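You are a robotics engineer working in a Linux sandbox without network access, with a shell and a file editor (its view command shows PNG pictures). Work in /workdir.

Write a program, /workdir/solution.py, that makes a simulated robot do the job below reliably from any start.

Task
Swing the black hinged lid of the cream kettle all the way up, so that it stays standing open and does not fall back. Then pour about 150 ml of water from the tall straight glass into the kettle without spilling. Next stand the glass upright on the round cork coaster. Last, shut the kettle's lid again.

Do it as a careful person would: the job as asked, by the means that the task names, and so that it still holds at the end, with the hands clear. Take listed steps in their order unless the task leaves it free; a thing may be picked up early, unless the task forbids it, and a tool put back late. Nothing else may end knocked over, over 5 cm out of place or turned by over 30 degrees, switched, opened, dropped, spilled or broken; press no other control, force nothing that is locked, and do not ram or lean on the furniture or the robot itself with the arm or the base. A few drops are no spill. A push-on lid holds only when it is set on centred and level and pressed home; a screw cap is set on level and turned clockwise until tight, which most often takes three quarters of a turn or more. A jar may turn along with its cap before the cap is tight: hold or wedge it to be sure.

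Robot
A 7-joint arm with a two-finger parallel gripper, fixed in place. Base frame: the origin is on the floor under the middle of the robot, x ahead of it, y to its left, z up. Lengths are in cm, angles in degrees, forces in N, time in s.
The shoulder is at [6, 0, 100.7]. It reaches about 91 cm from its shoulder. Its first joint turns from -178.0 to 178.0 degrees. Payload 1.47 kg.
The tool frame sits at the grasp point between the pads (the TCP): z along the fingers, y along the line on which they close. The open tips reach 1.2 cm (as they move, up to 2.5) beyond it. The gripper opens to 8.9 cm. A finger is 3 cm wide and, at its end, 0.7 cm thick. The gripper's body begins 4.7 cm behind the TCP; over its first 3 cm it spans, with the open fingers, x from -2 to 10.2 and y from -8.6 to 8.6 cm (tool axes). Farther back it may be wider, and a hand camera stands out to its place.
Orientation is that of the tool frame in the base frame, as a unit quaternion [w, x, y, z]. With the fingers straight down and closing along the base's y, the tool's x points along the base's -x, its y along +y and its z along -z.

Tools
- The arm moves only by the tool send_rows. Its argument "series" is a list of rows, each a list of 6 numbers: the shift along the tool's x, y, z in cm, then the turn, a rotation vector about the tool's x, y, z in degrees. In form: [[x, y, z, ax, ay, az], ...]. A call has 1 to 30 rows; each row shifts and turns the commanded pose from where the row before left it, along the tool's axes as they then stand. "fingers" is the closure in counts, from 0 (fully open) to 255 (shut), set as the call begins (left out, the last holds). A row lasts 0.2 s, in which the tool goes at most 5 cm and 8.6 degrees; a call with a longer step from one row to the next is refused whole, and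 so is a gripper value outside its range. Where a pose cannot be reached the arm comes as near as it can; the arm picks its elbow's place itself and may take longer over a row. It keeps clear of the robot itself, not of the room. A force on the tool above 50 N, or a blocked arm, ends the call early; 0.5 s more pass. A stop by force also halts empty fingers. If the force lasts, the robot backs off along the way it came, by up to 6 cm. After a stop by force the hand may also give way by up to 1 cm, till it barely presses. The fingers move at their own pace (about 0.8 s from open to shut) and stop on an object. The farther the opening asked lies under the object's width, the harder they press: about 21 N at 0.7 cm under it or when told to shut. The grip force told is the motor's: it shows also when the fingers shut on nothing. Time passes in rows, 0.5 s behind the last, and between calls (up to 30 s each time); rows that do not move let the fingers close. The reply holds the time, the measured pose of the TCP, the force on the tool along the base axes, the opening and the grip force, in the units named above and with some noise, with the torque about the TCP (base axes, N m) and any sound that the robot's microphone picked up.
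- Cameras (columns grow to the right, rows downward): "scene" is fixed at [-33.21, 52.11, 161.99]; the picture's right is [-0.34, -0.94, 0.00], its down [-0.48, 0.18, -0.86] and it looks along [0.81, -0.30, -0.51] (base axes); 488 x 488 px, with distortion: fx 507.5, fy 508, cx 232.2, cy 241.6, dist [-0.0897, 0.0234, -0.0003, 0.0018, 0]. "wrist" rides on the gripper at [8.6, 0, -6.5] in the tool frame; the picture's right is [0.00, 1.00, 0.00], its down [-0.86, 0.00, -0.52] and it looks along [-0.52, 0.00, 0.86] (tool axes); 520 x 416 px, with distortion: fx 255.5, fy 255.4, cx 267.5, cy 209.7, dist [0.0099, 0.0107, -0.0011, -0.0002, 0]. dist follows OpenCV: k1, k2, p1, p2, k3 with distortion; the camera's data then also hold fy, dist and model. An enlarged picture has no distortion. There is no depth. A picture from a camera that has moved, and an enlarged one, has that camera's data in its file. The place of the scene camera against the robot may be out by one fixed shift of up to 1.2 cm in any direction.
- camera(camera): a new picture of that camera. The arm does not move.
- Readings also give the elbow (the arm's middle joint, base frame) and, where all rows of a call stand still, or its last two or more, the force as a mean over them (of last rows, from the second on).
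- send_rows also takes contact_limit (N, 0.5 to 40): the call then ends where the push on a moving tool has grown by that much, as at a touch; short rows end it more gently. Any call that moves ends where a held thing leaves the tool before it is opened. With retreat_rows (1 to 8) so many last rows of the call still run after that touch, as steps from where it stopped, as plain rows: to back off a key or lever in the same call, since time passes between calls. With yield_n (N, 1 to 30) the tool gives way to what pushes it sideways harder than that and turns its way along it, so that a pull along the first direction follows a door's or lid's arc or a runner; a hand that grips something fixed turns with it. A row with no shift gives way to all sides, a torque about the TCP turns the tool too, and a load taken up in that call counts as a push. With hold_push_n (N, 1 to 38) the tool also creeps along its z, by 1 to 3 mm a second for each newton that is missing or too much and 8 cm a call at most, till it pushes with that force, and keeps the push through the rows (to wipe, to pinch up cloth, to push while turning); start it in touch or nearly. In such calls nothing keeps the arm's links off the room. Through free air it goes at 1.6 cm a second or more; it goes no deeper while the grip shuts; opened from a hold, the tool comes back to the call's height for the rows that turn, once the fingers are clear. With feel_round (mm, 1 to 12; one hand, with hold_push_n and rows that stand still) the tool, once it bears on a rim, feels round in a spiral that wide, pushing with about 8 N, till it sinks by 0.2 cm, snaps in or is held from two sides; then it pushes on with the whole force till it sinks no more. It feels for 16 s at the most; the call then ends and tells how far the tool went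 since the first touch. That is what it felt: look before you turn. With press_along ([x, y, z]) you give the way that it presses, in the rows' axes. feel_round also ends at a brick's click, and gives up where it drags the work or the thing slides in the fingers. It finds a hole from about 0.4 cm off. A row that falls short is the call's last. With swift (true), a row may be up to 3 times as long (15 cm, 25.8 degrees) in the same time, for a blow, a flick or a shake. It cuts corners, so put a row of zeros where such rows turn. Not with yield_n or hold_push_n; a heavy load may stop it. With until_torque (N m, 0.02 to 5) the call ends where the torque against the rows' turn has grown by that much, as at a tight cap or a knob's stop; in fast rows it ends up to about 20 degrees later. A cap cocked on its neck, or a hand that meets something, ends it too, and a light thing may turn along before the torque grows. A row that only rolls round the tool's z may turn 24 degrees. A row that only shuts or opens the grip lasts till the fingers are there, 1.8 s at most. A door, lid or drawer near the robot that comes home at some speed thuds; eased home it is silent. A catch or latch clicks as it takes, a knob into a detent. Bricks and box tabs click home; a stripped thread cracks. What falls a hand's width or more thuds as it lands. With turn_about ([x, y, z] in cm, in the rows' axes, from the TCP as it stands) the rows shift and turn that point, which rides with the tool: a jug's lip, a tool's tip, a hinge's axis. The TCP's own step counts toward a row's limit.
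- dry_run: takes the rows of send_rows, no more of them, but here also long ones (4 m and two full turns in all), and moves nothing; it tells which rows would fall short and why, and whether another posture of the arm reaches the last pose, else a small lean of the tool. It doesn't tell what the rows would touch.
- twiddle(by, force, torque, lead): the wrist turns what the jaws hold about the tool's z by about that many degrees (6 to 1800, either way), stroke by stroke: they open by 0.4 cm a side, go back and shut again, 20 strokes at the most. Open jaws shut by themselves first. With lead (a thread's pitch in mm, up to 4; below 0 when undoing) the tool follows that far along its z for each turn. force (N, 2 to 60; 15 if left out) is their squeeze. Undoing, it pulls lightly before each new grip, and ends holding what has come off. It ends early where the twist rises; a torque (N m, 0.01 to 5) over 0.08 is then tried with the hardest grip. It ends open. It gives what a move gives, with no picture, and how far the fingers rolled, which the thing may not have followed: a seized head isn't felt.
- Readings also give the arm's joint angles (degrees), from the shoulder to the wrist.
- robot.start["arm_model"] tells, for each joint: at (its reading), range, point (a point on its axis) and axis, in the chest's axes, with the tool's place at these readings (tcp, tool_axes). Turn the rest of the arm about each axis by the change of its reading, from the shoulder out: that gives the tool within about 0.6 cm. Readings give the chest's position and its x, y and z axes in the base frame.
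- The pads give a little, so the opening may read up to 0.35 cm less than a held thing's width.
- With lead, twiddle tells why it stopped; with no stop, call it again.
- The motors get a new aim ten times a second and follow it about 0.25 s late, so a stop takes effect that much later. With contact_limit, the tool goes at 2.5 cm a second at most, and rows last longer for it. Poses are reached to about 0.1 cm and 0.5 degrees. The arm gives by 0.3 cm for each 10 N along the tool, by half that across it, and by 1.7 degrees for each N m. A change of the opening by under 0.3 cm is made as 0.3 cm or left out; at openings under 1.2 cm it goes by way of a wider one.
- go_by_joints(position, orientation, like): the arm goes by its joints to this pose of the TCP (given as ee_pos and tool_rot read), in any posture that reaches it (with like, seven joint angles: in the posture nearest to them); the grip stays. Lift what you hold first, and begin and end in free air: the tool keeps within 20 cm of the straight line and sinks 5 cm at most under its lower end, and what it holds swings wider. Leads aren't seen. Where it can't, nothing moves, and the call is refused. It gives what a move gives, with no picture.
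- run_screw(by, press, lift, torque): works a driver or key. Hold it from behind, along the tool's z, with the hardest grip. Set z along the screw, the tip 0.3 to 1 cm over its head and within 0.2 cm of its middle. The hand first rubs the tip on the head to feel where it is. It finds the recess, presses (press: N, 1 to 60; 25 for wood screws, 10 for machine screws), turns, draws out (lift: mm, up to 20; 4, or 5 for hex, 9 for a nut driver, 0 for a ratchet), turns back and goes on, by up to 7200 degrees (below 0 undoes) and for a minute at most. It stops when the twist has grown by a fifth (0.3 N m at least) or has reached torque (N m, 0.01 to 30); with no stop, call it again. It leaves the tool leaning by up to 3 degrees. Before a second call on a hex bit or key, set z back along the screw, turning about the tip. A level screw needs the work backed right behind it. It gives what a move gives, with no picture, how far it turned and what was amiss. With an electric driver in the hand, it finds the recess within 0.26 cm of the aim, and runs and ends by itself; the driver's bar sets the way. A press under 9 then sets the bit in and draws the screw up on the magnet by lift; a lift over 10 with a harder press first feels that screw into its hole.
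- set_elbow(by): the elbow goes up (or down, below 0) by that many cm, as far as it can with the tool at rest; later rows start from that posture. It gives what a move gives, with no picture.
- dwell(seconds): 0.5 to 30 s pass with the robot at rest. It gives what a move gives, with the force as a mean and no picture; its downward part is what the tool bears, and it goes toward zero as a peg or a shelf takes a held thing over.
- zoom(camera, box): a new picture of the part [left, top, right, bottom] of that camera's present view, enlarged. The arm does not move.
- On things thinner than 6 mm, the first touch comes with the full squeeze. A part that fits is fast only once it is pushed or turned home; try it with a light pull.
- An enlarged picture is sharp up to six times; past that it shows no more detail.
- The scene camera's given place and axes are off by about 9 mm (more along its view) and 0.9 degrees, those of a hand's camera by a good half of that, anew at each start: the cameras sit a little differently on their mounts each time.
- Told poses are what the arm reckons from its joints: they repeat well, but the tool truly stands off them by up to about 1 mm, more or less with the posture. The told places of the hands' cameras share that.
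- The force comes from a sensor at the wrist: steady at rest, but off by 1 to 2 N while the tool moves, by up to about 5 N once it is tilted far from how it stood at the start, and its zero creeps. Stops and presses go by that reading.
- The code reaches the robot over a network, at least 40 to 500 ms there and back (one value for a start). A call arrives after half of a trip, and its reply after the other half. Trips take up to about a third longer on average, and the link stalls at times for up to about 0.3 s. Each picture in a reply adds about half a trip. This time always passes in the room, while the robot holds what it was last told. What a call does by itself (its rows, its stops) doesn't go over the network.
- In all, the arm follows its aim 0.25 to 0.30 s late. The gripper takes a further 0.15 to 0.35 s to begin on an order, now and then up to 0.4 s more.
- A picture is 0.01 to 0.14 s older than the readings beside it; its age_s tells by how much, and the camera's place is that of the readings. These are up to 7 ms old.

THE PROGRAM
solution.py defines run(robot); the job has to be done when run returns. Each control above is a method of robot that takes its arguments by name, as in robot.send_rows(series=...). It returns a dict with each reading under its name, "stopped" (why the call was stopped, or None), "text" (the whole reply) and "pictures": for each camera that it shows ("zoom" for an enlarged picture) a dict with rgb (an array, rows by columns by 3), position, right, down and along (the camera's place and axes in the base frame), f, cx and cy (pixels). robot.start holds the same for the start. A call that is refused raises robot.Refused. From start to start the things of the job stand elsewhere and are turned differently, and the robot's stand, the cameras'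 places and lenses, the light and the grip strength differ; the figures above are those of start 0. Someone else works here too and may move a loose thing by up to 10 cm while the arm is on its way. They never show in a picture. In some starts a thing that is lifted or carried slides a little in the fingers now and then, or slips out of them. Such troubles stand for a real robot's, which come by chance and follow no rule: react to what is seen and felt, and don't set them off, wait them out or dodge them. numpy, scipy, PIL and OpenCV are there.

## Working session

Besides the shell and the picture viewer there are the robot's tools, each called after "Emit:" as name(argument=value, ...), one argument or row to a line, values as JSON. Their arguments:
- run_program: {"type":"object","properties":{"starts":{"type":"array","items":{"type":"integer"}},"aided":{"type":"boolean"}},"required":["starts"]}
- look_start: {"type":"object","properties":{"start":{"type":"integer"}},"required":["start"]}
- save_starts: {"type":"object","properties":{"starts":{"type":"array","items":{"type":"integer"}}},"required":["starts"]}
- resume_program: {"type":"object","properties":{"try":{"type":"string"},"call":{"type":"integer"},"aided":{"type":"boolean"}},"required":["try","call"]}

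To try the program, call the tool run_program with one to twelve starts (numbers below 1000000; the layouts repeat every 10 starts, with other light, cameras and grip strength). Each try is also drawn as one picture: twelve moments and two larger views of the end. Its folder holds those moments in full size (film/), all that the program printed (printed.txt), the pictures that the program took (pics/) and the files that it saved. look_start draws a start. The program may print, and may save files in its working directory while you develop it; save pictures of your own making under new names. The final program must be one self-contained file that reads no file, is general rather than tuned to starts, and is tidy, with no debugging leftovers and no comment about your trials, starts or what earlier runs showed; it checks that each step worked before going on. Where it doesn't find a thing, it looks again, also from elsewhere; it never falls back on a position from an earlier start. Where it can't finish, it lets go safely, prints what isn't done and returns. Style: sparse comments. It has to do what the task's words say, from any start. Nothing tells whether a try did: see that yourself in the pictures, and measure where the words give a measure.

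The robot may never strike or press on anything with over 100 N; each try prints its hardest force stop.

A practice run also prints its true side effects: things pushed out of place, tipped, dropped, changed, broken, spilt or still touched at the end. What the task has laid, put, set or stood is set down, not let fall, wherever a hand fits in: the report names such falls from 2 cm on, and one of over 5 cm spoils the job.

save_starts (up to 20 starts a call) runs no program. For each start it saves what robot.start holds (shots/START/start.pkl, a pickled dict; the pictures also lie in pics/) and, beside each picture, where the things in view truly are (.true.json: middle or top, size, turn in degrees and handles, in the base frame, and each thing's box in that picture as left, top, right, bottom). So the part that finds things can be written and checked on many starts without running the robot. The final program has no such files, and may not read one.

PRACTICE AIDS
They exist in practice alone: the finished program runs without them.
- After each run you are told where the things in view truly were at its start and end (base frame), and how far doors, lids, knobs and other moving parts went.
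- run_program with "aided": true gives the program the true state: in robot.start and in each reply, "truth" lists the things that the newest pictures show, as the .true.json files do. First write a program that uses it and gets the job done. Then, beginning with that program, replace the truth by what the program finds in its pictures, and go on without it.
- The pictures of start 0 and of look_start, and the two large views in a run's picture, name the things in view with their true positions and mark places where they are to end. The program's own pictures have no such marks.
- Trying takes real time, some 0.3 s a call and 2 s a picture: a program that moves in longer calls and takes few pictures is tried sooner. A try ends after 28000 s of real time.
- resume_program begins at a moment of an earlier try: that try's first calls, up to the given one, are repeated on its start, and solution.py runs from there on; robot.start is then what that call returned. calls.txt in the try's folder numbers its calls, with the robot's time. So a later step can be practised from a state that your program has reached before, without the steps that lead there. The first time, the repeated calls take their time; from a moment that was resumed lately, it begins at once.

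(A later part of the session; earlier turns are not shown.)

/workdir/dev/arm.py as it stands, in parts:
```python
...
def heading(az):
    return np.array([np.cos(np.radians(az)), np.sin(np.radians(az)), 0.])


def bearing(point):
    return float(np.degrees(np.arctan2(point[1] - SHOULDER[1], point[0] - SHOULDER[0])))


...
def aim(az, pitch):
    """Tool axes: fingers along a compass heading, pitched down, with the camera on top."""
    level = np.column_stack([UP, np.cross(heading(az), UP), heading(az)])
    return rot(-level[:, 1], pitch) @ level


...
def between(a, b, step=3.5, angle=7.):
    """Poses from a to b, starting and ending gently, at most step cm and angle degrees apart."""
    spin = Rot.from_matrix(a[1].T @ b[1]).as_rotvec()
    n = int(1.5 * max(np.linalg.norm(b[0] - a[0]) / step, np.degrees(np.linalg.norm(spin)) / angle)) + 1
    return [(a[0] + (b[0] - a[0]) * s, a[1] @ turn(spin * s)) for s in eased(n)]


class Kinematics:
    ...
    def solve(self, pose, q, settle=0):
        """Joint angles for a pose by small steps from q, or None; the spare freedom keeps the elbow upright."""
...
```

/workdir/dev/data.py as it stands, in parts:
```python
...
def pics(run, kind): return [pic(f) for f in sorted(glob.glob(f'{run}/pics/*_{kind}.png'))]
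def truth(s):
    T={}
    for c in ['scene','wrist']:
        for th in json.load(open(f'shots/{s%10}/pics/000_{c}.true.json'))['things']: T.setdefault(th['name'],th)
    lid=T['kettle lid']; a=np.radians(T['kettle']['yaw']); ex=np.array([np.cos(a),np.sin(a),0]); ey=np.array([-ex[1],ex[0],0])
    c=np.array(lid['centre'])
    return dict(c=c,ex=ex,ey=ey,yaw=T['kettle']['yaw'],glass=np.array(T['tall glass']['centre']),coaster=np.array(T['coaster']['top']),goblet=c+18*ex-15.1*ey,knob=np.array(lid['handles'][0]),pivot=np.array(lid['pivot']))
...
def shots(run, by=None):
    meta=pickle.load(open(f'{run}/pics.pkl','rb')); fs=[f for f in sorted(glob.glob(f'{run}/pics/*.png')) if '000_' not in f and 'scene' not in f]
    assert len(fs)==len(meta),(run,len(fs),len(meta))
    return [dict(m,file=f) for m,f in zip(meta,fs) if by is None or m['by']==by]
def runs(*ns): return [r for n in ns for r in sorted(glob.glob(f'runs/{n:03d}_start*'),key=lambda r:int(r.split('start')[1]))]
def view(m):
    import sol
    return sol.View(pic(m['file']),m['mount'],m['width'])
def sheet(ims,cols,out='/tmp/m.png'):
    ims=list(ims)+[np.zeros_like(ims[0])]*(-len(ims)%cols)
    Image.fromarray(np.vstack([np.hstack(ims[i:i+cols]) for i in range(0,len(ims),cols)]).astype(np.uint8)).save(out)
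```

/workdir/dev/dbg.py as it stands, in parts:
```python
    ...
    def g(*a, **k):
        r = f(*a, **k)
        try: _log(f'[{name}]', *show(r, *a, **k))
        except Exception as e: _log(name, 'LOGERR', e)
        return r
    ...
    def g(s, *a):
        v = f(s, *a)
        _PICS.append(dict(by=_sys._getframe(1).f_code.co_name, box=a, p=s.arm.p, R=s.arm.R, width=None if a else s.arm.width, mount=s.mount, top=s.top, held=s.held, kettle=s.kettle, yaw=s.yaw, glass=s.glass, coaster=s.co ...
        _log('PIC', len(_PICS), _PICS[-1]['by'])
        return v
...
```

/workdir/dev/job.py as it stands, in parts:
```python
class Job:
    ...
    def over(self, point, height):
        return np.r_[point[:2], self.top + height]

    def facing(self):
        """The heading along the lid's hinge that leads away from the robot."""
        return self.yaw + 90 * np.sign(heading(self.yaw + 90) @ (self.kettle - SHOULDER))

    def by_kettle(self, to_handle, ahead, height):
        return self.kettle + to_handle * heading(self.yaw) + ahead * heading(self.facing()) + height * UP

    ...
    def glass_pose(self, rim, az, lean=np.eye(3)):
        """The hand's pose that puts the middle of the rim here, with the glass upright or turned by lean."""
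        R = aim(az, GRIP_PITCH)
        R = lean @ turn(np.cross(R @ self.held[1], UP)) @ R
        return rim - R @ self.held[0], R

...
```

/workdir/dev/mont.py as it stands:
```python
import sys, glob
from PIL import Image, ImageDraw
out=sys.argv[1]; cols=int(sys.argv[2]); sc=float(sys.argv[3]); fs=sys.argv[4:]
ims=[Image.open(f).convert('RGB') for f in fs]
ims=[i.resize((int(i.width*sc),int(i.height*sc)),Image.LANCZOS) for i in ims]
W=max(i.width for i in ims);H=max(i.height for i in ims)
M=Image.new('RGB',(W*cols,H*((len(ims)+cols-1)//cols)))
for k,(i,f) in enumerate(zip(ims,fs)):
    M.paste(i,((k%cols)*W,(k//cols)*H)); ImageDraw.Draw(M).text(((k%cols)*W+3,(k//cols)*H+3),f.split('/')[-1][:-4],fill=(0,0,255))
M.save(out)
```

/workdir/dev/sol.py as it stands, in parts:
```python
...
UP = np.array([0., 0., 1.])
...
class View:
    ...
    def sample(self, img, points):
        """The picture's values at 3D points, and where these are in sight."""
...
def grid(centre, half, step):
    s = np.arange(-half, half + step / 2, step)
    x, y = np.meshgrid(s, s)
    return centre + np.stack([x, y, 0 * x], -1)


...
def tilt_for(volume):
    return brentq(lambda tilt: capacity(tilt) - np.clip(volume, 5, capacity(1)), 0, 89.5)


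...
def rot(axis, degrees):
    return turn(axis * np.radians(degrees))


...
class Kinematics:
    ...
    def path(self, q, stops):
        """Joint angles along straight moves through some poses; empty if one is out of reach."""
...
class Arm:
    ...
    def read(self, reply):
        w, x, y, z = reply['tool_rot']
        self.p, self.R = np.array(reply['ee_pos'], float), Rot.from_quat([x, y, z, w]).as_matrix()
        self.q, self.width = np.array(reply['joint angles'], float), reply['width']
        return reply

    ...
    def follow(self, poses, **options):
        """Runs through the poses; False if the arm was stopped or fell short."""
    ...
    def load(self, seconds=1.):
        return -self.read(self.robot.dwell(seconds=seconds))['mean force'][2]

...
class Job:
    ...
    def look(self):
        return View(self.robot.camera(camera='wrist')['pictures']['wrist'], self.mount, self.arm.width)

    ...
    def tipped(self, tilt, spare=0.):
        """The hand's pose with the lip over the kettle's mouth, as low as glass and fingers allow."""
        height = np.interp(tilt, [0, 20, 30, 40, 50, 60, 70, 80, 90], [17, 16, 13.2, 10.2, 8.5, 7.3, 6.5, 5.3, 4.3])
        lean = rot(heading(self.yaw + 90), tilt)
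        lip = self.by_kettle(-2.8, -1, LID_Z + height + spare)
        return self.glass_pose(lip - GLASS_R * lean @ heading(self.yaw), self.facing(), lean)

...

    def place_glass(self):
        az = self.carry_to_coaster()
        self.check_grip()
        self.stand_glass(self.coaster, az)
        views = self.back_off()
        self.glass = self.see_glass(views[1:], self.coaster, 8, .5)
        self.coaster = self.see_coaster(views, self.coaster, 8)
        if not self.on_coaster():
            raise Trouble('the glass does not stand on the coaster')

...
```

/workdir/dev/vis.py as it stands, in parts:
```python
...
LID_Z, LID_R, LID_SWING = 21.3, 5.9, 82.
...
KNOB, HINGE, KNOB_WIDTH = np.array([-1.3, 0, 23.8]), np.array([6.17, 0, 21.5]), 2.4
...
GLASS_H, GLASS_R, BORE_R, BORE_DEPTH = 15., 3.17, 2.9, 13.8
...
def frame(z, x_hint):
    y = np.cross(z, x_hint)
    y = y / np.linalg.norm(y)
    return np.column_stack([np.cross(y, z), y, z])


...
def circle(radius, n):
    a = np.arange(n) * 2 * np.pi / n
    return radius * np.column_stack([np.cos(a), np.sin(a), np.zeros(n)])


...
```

View /tmp/m.png

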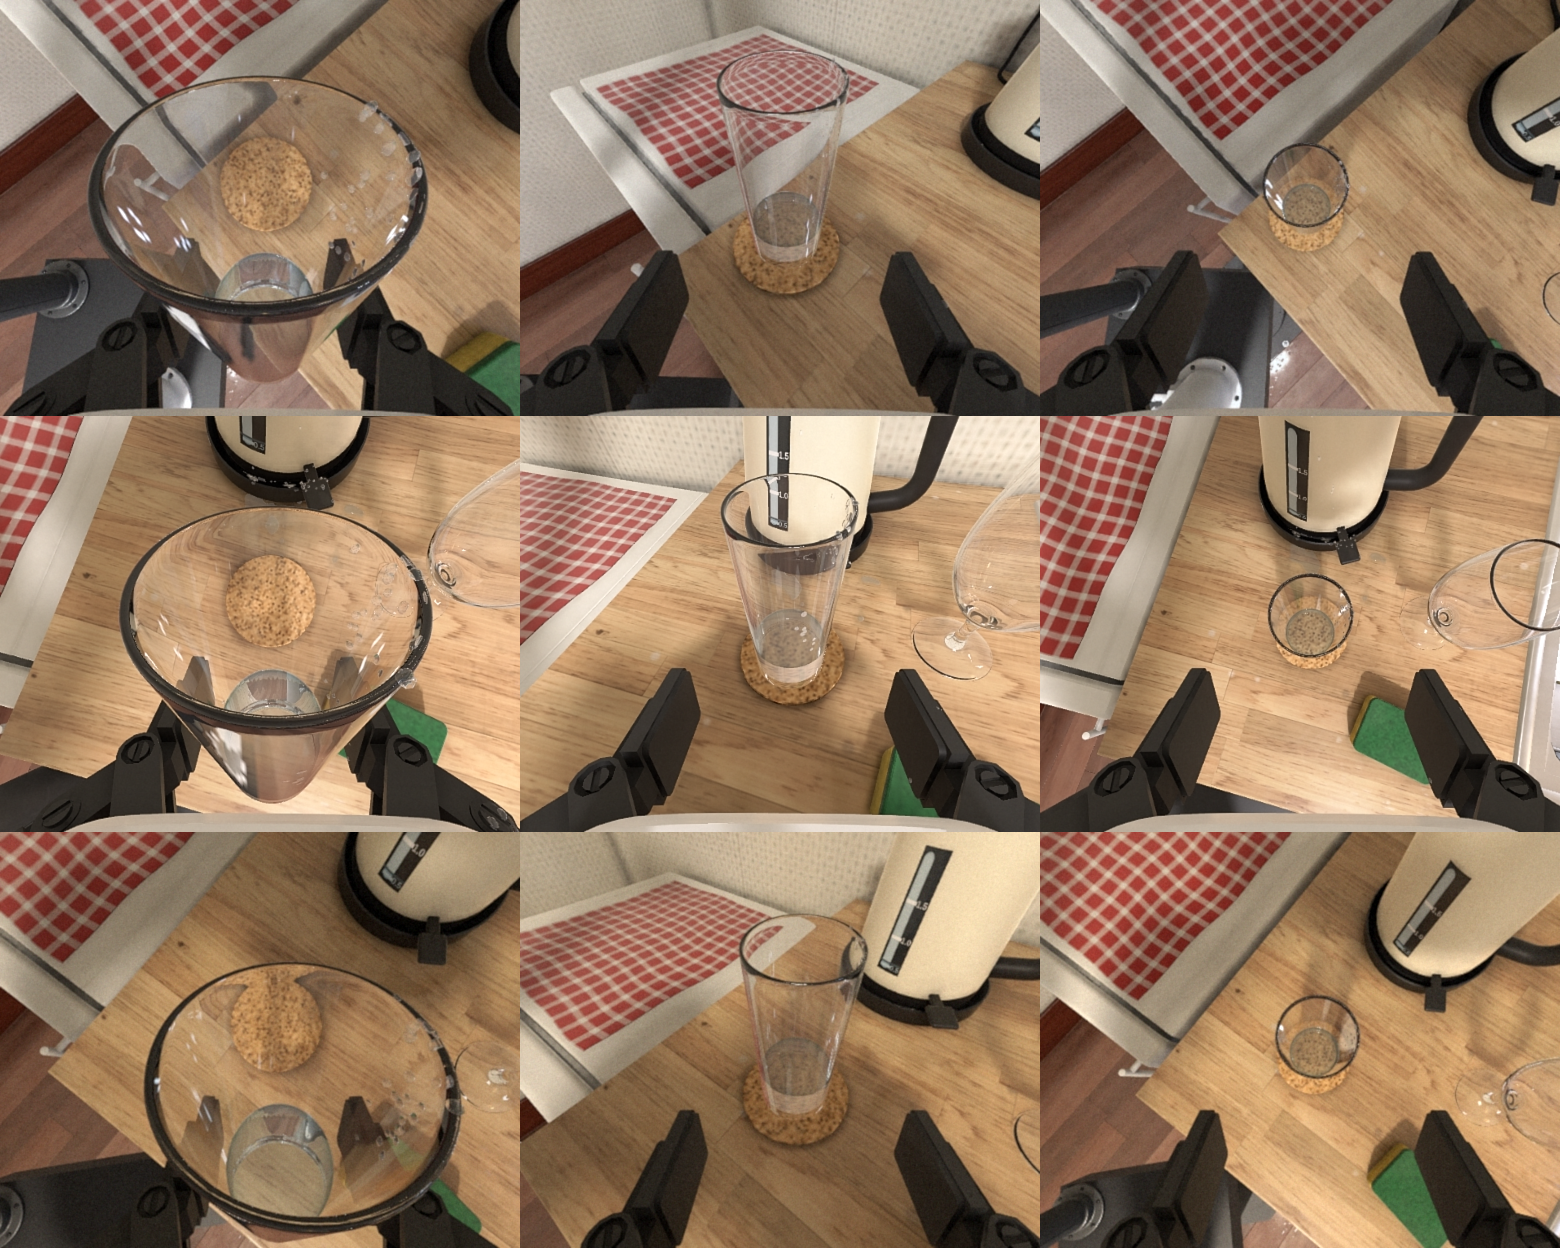

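```bash
cd /workdir; python3 - <<'E'
import sys; sys.path.insert(0,'dev')
from data import *
import cv2
r=runs(11)[1]
S=shots(r)
a=[m for m in S if m['by']=='hover_over_glass'][0]; b=[m for m in S if m['by']=='back_off'][1]
from sol import *
ims=[]
for m in (S[1],a,b):
    v=view(m); pl=grid(np.array([9,53,91.5]),15,.06)[::-1]
    ims.append(v.sample(v.rgb,pl)[0])
sheet(ims,3)
E
```

```text
(no output)
```

View /tmp/m.png

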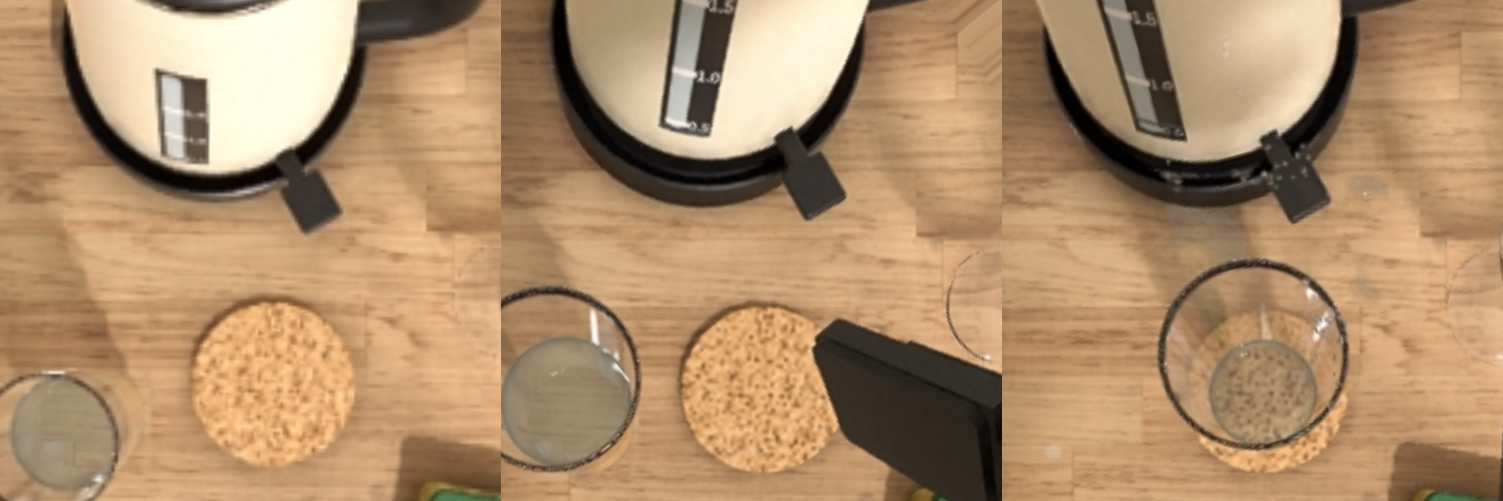

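```bash
cd /workdir; python3 - <<'E'
import sys; sys.path.insert(0,'dev')
from data import *
import cv2
from sol import *
ims=[]
for r in runs(9,10,11):
    S=shots(r); c=[m for m in S if m['by'] in('back_off','place_glass')]
    if not c: continue
    m=c[-1]; v=view(m); A=rot(UP,m['yaw']); pl=grid(np.zeros(3),13,.07)[::-1]+[0,-9,0.3]
    im=v.sample(v.rgb,m['kettle']+pl@A.T)[0].astype(np.uint8).copy(); cv2.putText(im,r[5:],(5,20),0,.6,(255,0,0),2); ims.append(im)
sheet(ims,4)
E
ls runs/011_start14/film
```

```text
00_0s.png
01_12s.png
02_35s.png
03_48s.png
04_62s.png
05_79s.png
06_91s.png
07_113s.png
08_132s.png
09_151s.png
10_178s.png
11_197s.png
```

View /tmp/m.png

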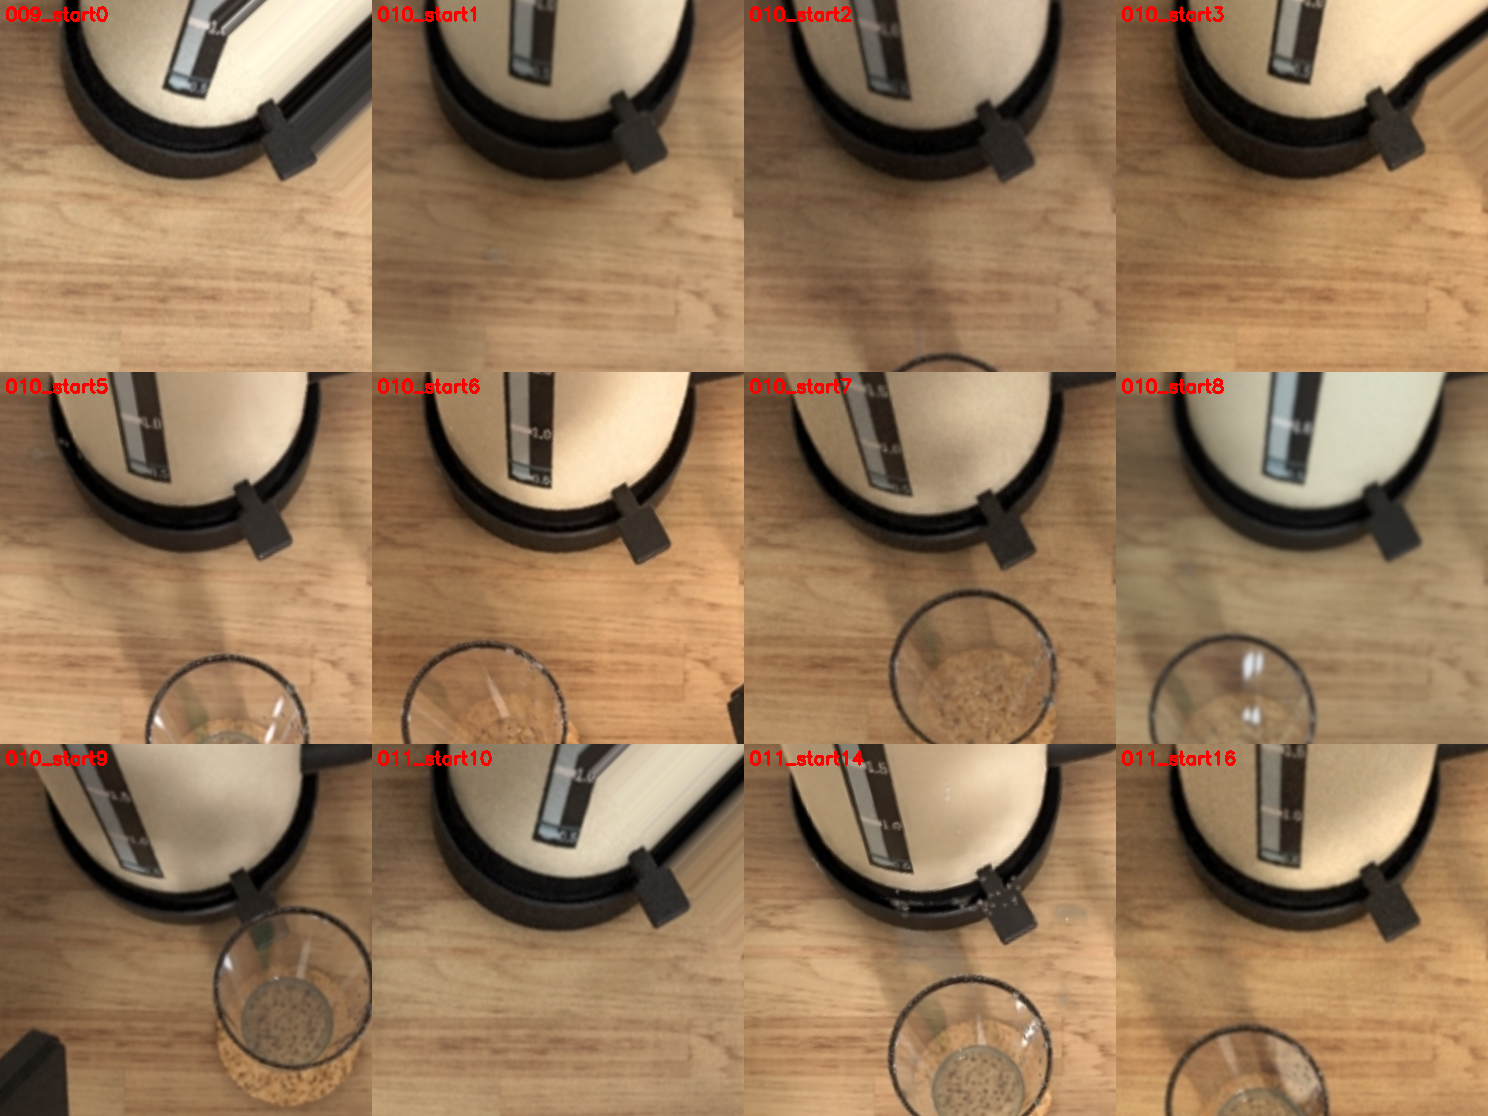

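View /workdir/runs/011_start14/film.png

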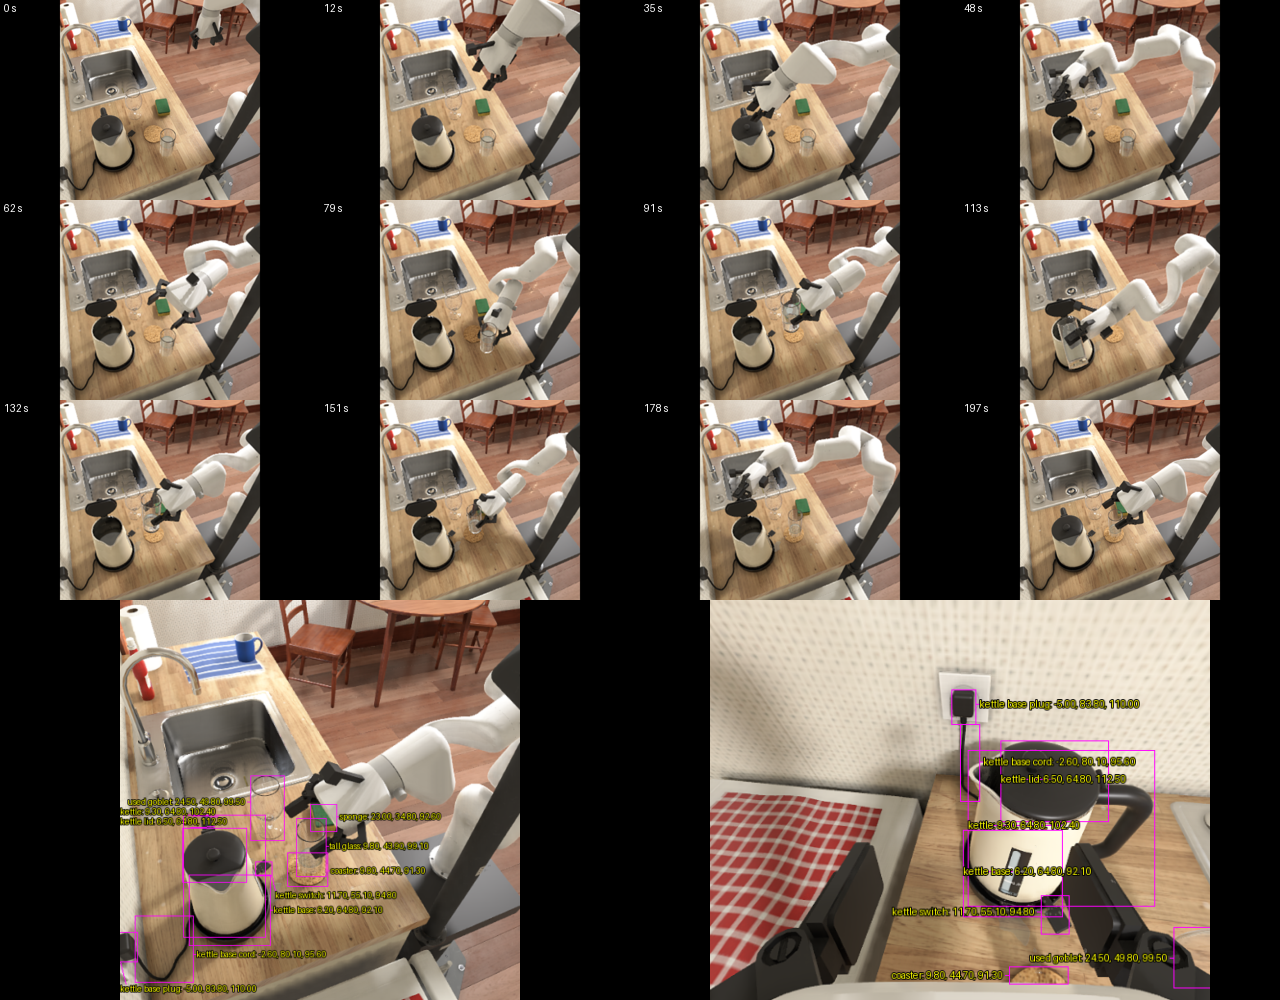

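```bash
cd /workdir; for r in runs/011_start*; do grep -B6 '^\[tip_glass' $r/log.txt | cut -c1-170; done; sed -n '48,66p' runs/011_start14/calls.txt; python3 - <<'E'
from PIL import Image
a=Image.open('/workdir/runs/011_start14/film/07_113s.png'); b=Image.open('/workdir/runs/011_start14/film/08_132s.png'); print(a.size)
w,h=a.size; box=(0,int(h*.45),int(w*.6),h)
ims=[i.crop(box).resize((780,715),Image.LANCZOS) for i in (a,b)]
o=Image.new('RGB',(1560,715)); o.paste(ims[0],(0,0)); o.paste(ims[1],(780,0)); o.save('/tmp/m.png')
E
```

```text
[fit_kettle] 1 [53.61 45.05 90.99] 314.76 0.51
[lid_stands] True
[follow] True 12 [ 45.  -3.   0. 113. -28.  -0.  28.] err [ 0.03 -0.04  0.06] 101.80 [0.2, 0.4, -5.2] [0.01, -0.02, -0.04] 6.12  
[follow] True 84 [ 67.  -1. -15. 109. 137.  20. -58.] err [-0.02 -0.02 -0.04] 121.00 [-0.1, 0.3, -3.8] [-0.02, -0.07, -0.04] 6.12  
[follow] True 33 [ 44.  -3.   2. 112. -22.   2.  22.] err [ 0.03 -0.04  0.05] 129.90 [-0.5, 0.5, -3.8] [0.0, -0.05, -0.09] 6.12  
[follow] True 9 [ 54. -31.  -8. 142. -24.  -1.  20.] err [ 0.01  0.06 -0.1 ] 133.30 [-0.1, 0.4, -3.9] [0.02, -0.04, -0.06] 6.12  
[tip_glass] 80.46 80.53 cap 56.36
[fit_kettle] 1 [ 6.   65.01 90.99] -3.26 0.62
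[lid_stands] True
[follow] True 11 [ 98.  -4.  -7. 112. -43.   2.  43.] err [ 0.02 -0.05 -0.05] 98.60 [-0.5, -0.1, -3.7] [-0.18, 0.0, -0.06] 6.20  
[follow] True 85 [124.  -1. -25. 109. 142.  18. -65.] err [-0.03  0.03  0.04] 118.60 [-0.4, -0.4, -1.7] [-0.27, -0.15, -0.08] 6.20  
[follow] True 32 [ 82.  -4.  10. 112. -32.   2.  33.] err [-0.    0.04 -0.04] 126.80 [-0.7, -0.3, -2.0] [-0.21, -0.01, -0.09] 6.20  
[follow] True 9 [100. -33.  -6. 143. -19.  -1.  15.] err [ 0.07 -0.   -0.07] 129.40 [-0.4, -0.1, -2.2] [-0.21, -0.03, -0.06] 6.20  
[tip_glass] 79.66 79.72 cap 63.22
[fit_kettle] 1 [53.89 51.98 91.06] 316.68 0.62
[lid_stands] True
[follow] True 12 [ 13.  11.  40.  96. -61.  10.  56.] err [-0.03  0.   -0.06] 91.80 [-0.1, -0.4, -4.8] [-0.03, -0.01, 0.07] 6.07  
[follow] True 85 [ 62.  19. -20. 104. -38. -37. 117.] err [-0.01 -0.05 -0.05] 110.70 [-0.2, -0.8, -3.2] [-0.15, -0.06, 0.06] 6.07  
[follow] True 32 [  84.   35.  -64.   53. -132.  -38.  164.] err [-0.02  0.05  0.  ] 118.30 [-0.2, -0.2, -3.1] [-0.05, 0.01, 0.03] 6.07  
[follow] True 9 [ 175.   16. -141.  109. -115.  -26.  120.] err [ 0.02 -0.08 -0.12] 120.80 [-0.1, -0.4, -3.2] [-0.04, 0.0, 0.06] 6.07  
[tip_glass] 78.67 78.72 cap 72.06
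48 91.5 s send_rows
49 93.8 s dwell
50 94.0 s camera
51 94.6 s zoom
52 95.2 s camera
53 98.6 s send_rows
54 105.9 s send_rows
55 112.7 s send_rows
56 118.6 s send_rows
57 125.5 s send_rows
58 126.8 s send_rows
59 129.4 s send_rows
60 131.7 s dwell
61 132.0 s camera
62 132.5 s zoom
63 136.1 s send_rows
64 136.5 s dry_run
65 138.9 s send_rows
66 142.1 s send_rows
(640, 400)
```

View /tmp/m.png

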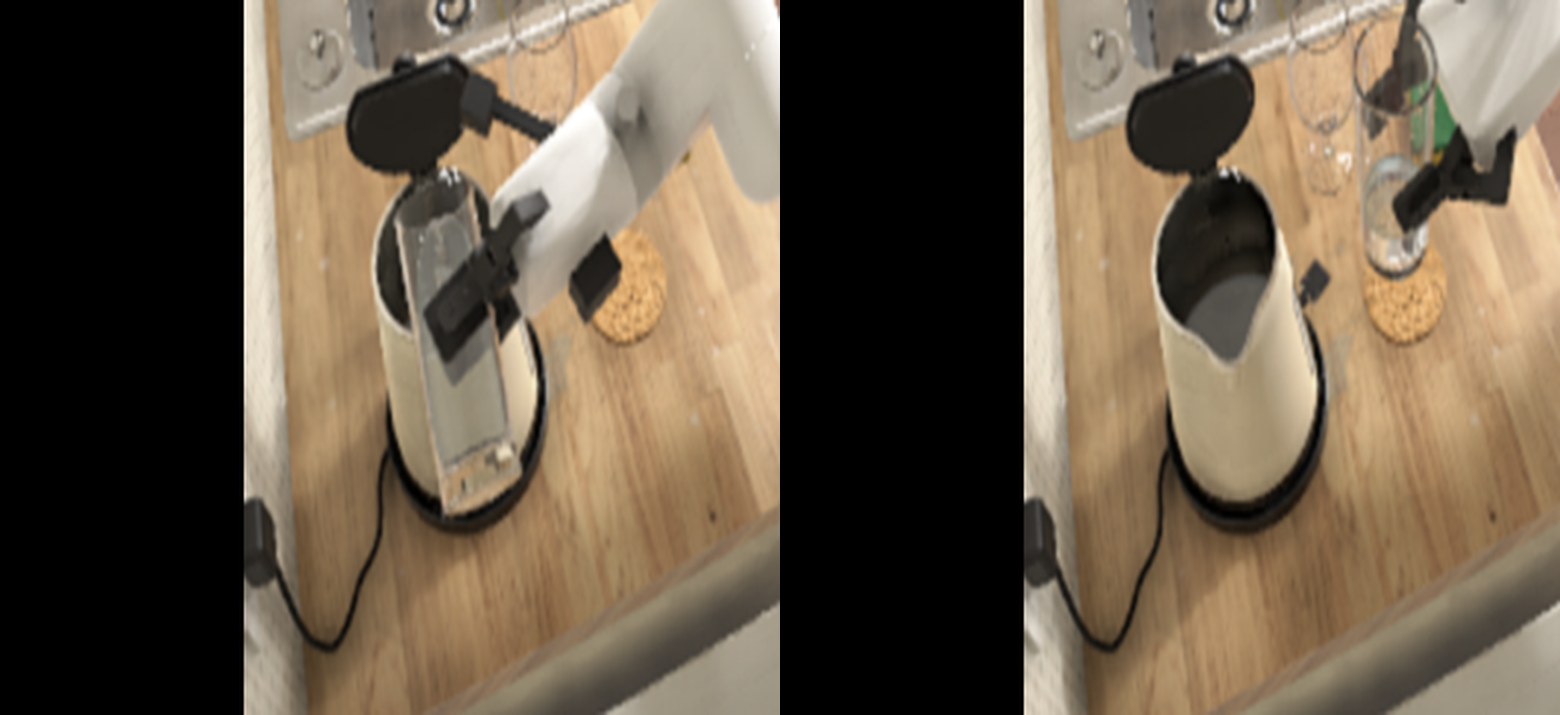

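```bash
cd /workdir; cat > dev/mk_resume.py <<'E'
"""mk_resume.py RUN PICINDEX BODYFILE: solution.py = sol.py + state at that picture + body"""
import sys,pickle,numpy as np
run,idx,body=sys.argv[1],int(sys.argv[2]),sys.argv[3]
m=pickle.load(open(f'{run}/pics.pkl','rb'))[idx-1]
st=pickle.load(open(f"shots/{int(run.split('start')[1])%10}/start.pkl",'rb'))
S={k:st[k] for k in ('arm_model','chest axes','chest position')}
A=lambda a:'None' if a is None else f'np.array({np.asarray(a).tolist()})'
src=open('dev/sol.py').read()+f'''
_S={S!r}
_K=Kinematics
Kinematics=lambda start:_K(_S)
np.set_printoptions(precision=2, suppress=True, linewidth=200)
def mk(robot):
    if 'ee_pos' not in robot.start or 'joint angles' not in robot.start: robot.start.update(robot.dwell(seconds=.5))
    j=Job(robot); j.mount={A(m['mount'])}; j.top={float(m['top'])}; j.kettle={A(m['kettle'])}; j.yaw={float(m['yaw'])}; j.glass={A(m['glass'])}; j.coaster={A(m['coaster'])}
    j.held={'None' if m['held'] is None else '('+A(m['held'][0])+','+A(m['held'][1])+')'}
    return j
'''+open(body).read()
open('solution.py','w').write(src)
E
cat > dev/b1.py <<'E'
def run(robot):
    j=mk(robot); arm=j.arm
    water,tilt=216.17,79.66
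    slow_from = min(tilt_for(water), tilt) - 6
    angles = np.r_[np.arange(2.5, slow_from, 2.5), np.arange(slow_from, tilt, .5), [tilt] * 15]
    for a,b in ((0,30),(30,40),(40,50),(50,60)):
        arm.follow([j.tipped(x, max(1 - x / 40, 0)) for x in angles[a:b]]); print(angles[b-1].round(),arm.q.round())
        j.look()
E
python3 dev/mk_resume.py runs/011_start14 17 dev/b1.py; python3 -c "
import pickle;print(pickle.load(open('shots/4/start.pkl','rb'))['arm_model']['range'])"
```

```text
[[-175.0, 175.0], [-116.0, 118.0], [-175.0, 175.0], [-3.0, 181.0], [-175.0, 175.0], [-95.0, 178.0], [-175.0, 175.0]]
```

Emit:
resume_program(
  try="011_start14",
  call=53,
)

```text
start 14: the program ran to its end; ended at 116 s after 8 calls; force stops 0; side effects: highball tipped; highball is still touched; picture: runs/012_start14/film.png
truly, at the start (base frame, cm): kettle lid middle [6.5, 64.9, 112.5], turned to -0.0 degrees (shut 0.0, open 82.0); tall glass middle [-1.1, 42.6, 98.5], turned 94.0 degrees; kettle middle [9.3, 64.8, 102.4], turned 0.0 degrees; coaster top [9.8, 44.7, 91.6], turned 84.0 degrees; sponge middle [23.0, 34.8, 92.6]
truly, at the end (base frame, cm): kettle lid middle [11.5, 64.9, 118.2], turned to 81.8 degrees (shut 0.0, open 82.0); tall glass middle [-4.8, 63.9, 119.3], turned 80.0 degrees; kettle middle [9.3, 64.8, 102.4], turned 0.0 degrees; coaster top [9.8, 44.7, 91.6], turned 84.0 degrees; kettle base plug middle [-5.0, 83.8, 110.0], turned 0.0 degrees; kettle base cord middle [-2.6, 80.1, 95.6]; kettle base middle [6.2, 64.8, 92.1], turned 0.0 degrees; coaster middle [9.8, 44.7, 91.3], turned 84.0 degrees; used goblet middle [24.5, 49.8, 99.5], turned -90.0 degrees
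truly, parts that move: kettle lid turns from 0 (shut) to 82 (open) degrees: -0 at the start, -0 to 81.8 on the way, 81.8 at the end; kettle switch turns from 0 (shut) to 14 (open) degrees: 0 at the start, 0 to 0 on the way, 0 at the end; top sink unit drawer slides from 0 (shut) to 475 (open) mm: 0 at the start, 0 to 0 on the way, 0 at the end; second sink unit drawer slides from 0 (shut) to 475 (open) mm: 0 at the start, 0 to 0 on the way, 0 at the end
60.0 [123.   0. -22. 106. 134.   8. -74.]
65.0 [123.  -0. -22. 106. 135.  10. -70.]
70.0 [122.  -1. -22. 107. 137.  13. -68.]
75.0 [121.  -1. -22. 108. 140.  15. -67.]
```

```bash
cd /workdir; python3 dev/mont.py /tmp/m.png 2 1.4 $(ls runs/012_start14/pics/*wrist.png | tail -4); ls runs/012_start14/pics; cat runs/012_start14/calls.txt | tail -9
```

```text
072_wrist.json
072_wrist.png
074_wrist.json
074_wrist.png
077_wrist.json
077_wrist.png
079_wrist.json
079_wrist.png
53 98.6 s send_rows
54 105.9 s send_rows
55 106.2 s camera
56 109.1 s send_rows
57 109.4 s camera
58 112.3 s send_rows
59 112.6 s camera
60 115.6 s send_rows
61 115.9 s camera
```

View /tmp/m.png

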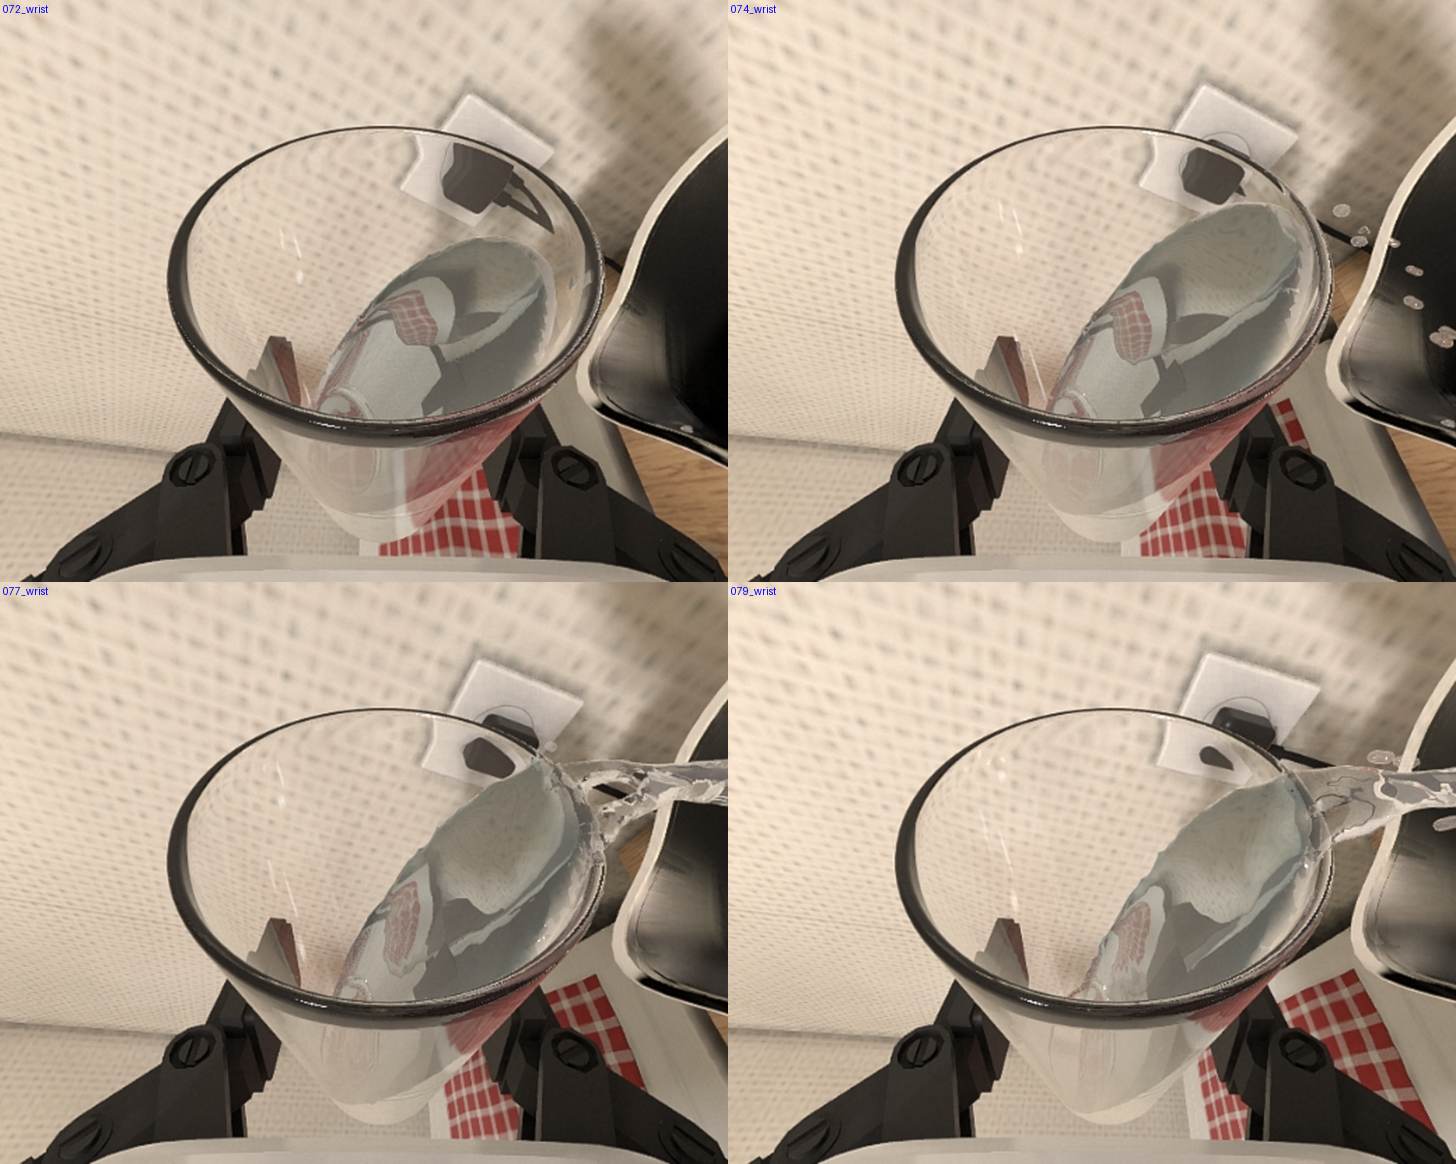

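```bash
cd /workdir; cat > dev/t23.py <<'E'
import sys; sys.path.insert(0,'dev')
from data import *; from sol import *
from scipy.spatial import cKDTree
class Rb:
    def __init__(s,k): s.start=pickle.load(open(f'shots/{k}/start.pkl','rb'))
def job(k):
    j=Job(Rb(k)); T=truth(k); j.kettle=j.over(T['c']-.37*T['ex'],0); j.yaw=T['yaw']; R=aim(0,20); j.held=(R.T@UP*7,R.T@UP); return j
# kettle cloud in kettle frame
lid=np.array([[r*np.cos(a),r*np.sin(a),z] for r in np.arange(0,6,.49) for a in np.arange(0,6.28,.08) for z in ((-.9,1) if r<5.3 else (-.3,.2))]); lid=lid[lid[:,0]>-4.3]-[6.17,0,0]
lid=HINGE+lid@rot(np.array([0.,1,0]),82).T
body=np.array([[(6.1+.07*d+1.9*max(0,1-d/4)*max(0,1-abs(a-np.pi)/.5))*np.cos(a),(6.1+.07*d)*np.sin(a),21.1-d] for d in np.arange(0,14,.5) for a in np.arange(0,6.28,.05)])
TL,TB=cKDTree(lid),cKDTree(body)
balls=[[0,0,-z,5.2] for z in (12,15,18,22)]+[[0,0,-8.5,3.6],[-5.5,0,-10,2.7],[8.6,0,-6.5,1.7],[6.5,0,-7.5,1],[4.5,0,-8.5,1]]
for s in (-1,1):
    balls+=[[x,s*y,z,r] for x in (-.9,.9) for y,z,r in ((3.5,1.5,.6),(3.6,0,.7),(3.8,-1.5,.8),(4.2,-3,1.1),(5.7,-5.5,1.4),(5,-8,1.4))]
balls=np.array(balls)
def gaps(j,pose,slid=0):
    p,R=pose; A=rot(UP,j.yaw); P=(p+balls[:,:3]@R.T-j.kettle)@A
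    rim,ax=p+R@j.held[0],R@j.held[1]; G=np.concatenate([rim-(d+slid)*ax+circle(3.17,24)@frame(ax,[.3,.4,.1]).T for d in np.arange(0,15.1,1)]); G=(G-j.kettle)@A
    return (TL.query(P)[0]-balls[:,3]).min(),(TB.query(P)[0]-balls[:,3]).min(),TL.query(G)[0].min(),TB.query(G)[0].min()
if __name__=='__main__':
  for off,sx in ((0,-6),(8,-4),(12,-3),(16,-3)):
    print('off',off)
    for k in (0,1,2,4,7,8,9):
        j=job(k); kin=j.arm.kin
        def st(h): p=j.by_kettle(sx,-16,h); return p,aim(bearing(p)+off,20)
        d0=((bearing(j.by_kettle(-6,0,0))+off-j.facing()+180)%360-180) if off else 0
        def tp(t):
            height = np.interp(t, [0, 20, 30, 40, 50, 60, 70, 80, 90], [17, 16, 13.2, 10.2, 8.5, 7.3, 6.5, 5.3, 4.3])+max(1-t/40,0)
            lean = rot(heading(j.yaw + 90), t); lip = j.by_kettle(-2.8-(2*max(1-t/30,0) if off else 0), -1, LID_Z + height)
            return j.glass_pose(lip - GLASS_R * lean @ heading(j.yaw), j.facing()+d0*max(0,1-t/70), lean)
        q=kin.solve(st(12.5),[bearing(st(12.5)[0]),0,0,150,0,-38,0],20)
        poses=between(st(12.5),st(31),2.5)+between(st(31),tp(0),2)+[tp(t) for t in np.arange(2.5,86,2.5)]
        Q=[q]
        for ps in poses: Q.append(kin.solve(ps,Q[-1]))
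        Q=np.array(Q); g=np.array([gaps(j,ps) for ps in poses])
        print(k,f'd0 {d0:.0f} minJ6 {np.abs(Q[:,5]).min():.0f} step {np.abs(np.diff(Q,axis=0)).max():.0f}',Q[-36].round(),Q[-1].round(),g.min(0).round(1),(g.argmin(0)-len(poses)+35)*2.5)
E
python3 dev/t23.py
```

```text
off 0
0 d0 0 minJ6 0 step 13 [ 15.  -3.  30. 113. -23.  -1.  24.] [ 29.   0.  22. 109. 140.  22. -57.] [2.2 2.1 6.6 2. ] [85. 80. 40. 25.]
1 d0 0 minJ6 0 step 20 [ 10.  12.  44.  95. -64.  11.  58.] [ -13.   58.   92.   94. -145.   17.  173.] [2.2 2.1 6.6 2. ] [85. 80. 40. 25.]
2 d0 0 minJ6 0 step 11 [  1.  -6.  -2. 118.   1.  -2.  -1.] [ 36.  -5. -34. 113. 132.  24. -53.] [2.2 2.1 6.7 2.1] [85. 80.  0. 25.]
4 d0 0 minJ6 0 step 18 [ 50.  -5.  41. 114. -25.  -1.  29.] [ 81.  -1.  17. 109. 144.  20. -60.] [2.2 2.1 6.7 2.1] [85. 80. 40. 25.]
7 d0 0 minJ6 0 step 8 [ 52.  -3.  -7. 115.   6.  -2.  -6.] [ 61.  -1. -16. 111. 130.  27. -49.] [2.2 2.1 6.6 2. ] [85. 80. 40. 25.]
8 d0 0 minJ6 0 step 11 [ 27.   8.  19. 100. -38.   3.  36.] [ -9.  36.  73. 111.  -6. -28.  56.] [2.2 2.1 6.6 2. ] [85. 80. 40. 25.]
9 d0 0 minJ6 0 step 8 [ 52.  -3.  -7. 115.   6.  -2.  -6.] [ 61.  -1. -16. 111. 130.  27. -49.] [2.2 2.1 6.6 2. ] [85. 80. 40. 25.]
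off 8
0 d0 12 minJ6 0 step 27 [137. -17. -85. 110. -47.   3.  29.] [ 158.  -29. -100.  122.  -11.  -33.   66.] [2.2 2.  6.6 2.3] [85. 60. 40. 25.]
1 d0 15 minJ6 1 step 20 [  54.   26.  -13.   55. -145.  -33.  149.] [ -13.   58.   92.   94. -145.   17.  173.] [2.2 1.9 6.6 2.3] [85. 50. 40. 25.]
2 d0 8 minJ6 0 step 23 [ 76. -18. -74. 114. -48.   2.  30.] [101. -34. -91. 126. -15. -30.  64.] [2.2 2.1 6.7 2.3] [85. 60. 40. 25.]Traceback (most recent call last):
  File "/workdir/dev/t23.py", line 35, in <module>
    for ps in poses: Q.append(kin.solve(ps,Q[-1]))
                              ~~~~~~~~~^^^^^^^^^^
  File "/workdir/dev/sol.py", line 470, in solve
    pull = -q * [0, 0, .5, 0, 0, 0, 0] * (i < settle)
           ~~~^~~~~~~~~~~~~~~~~~~~~~~~
TypeError: can't multiply sequence by non-int of type 'numpy.float64'
```

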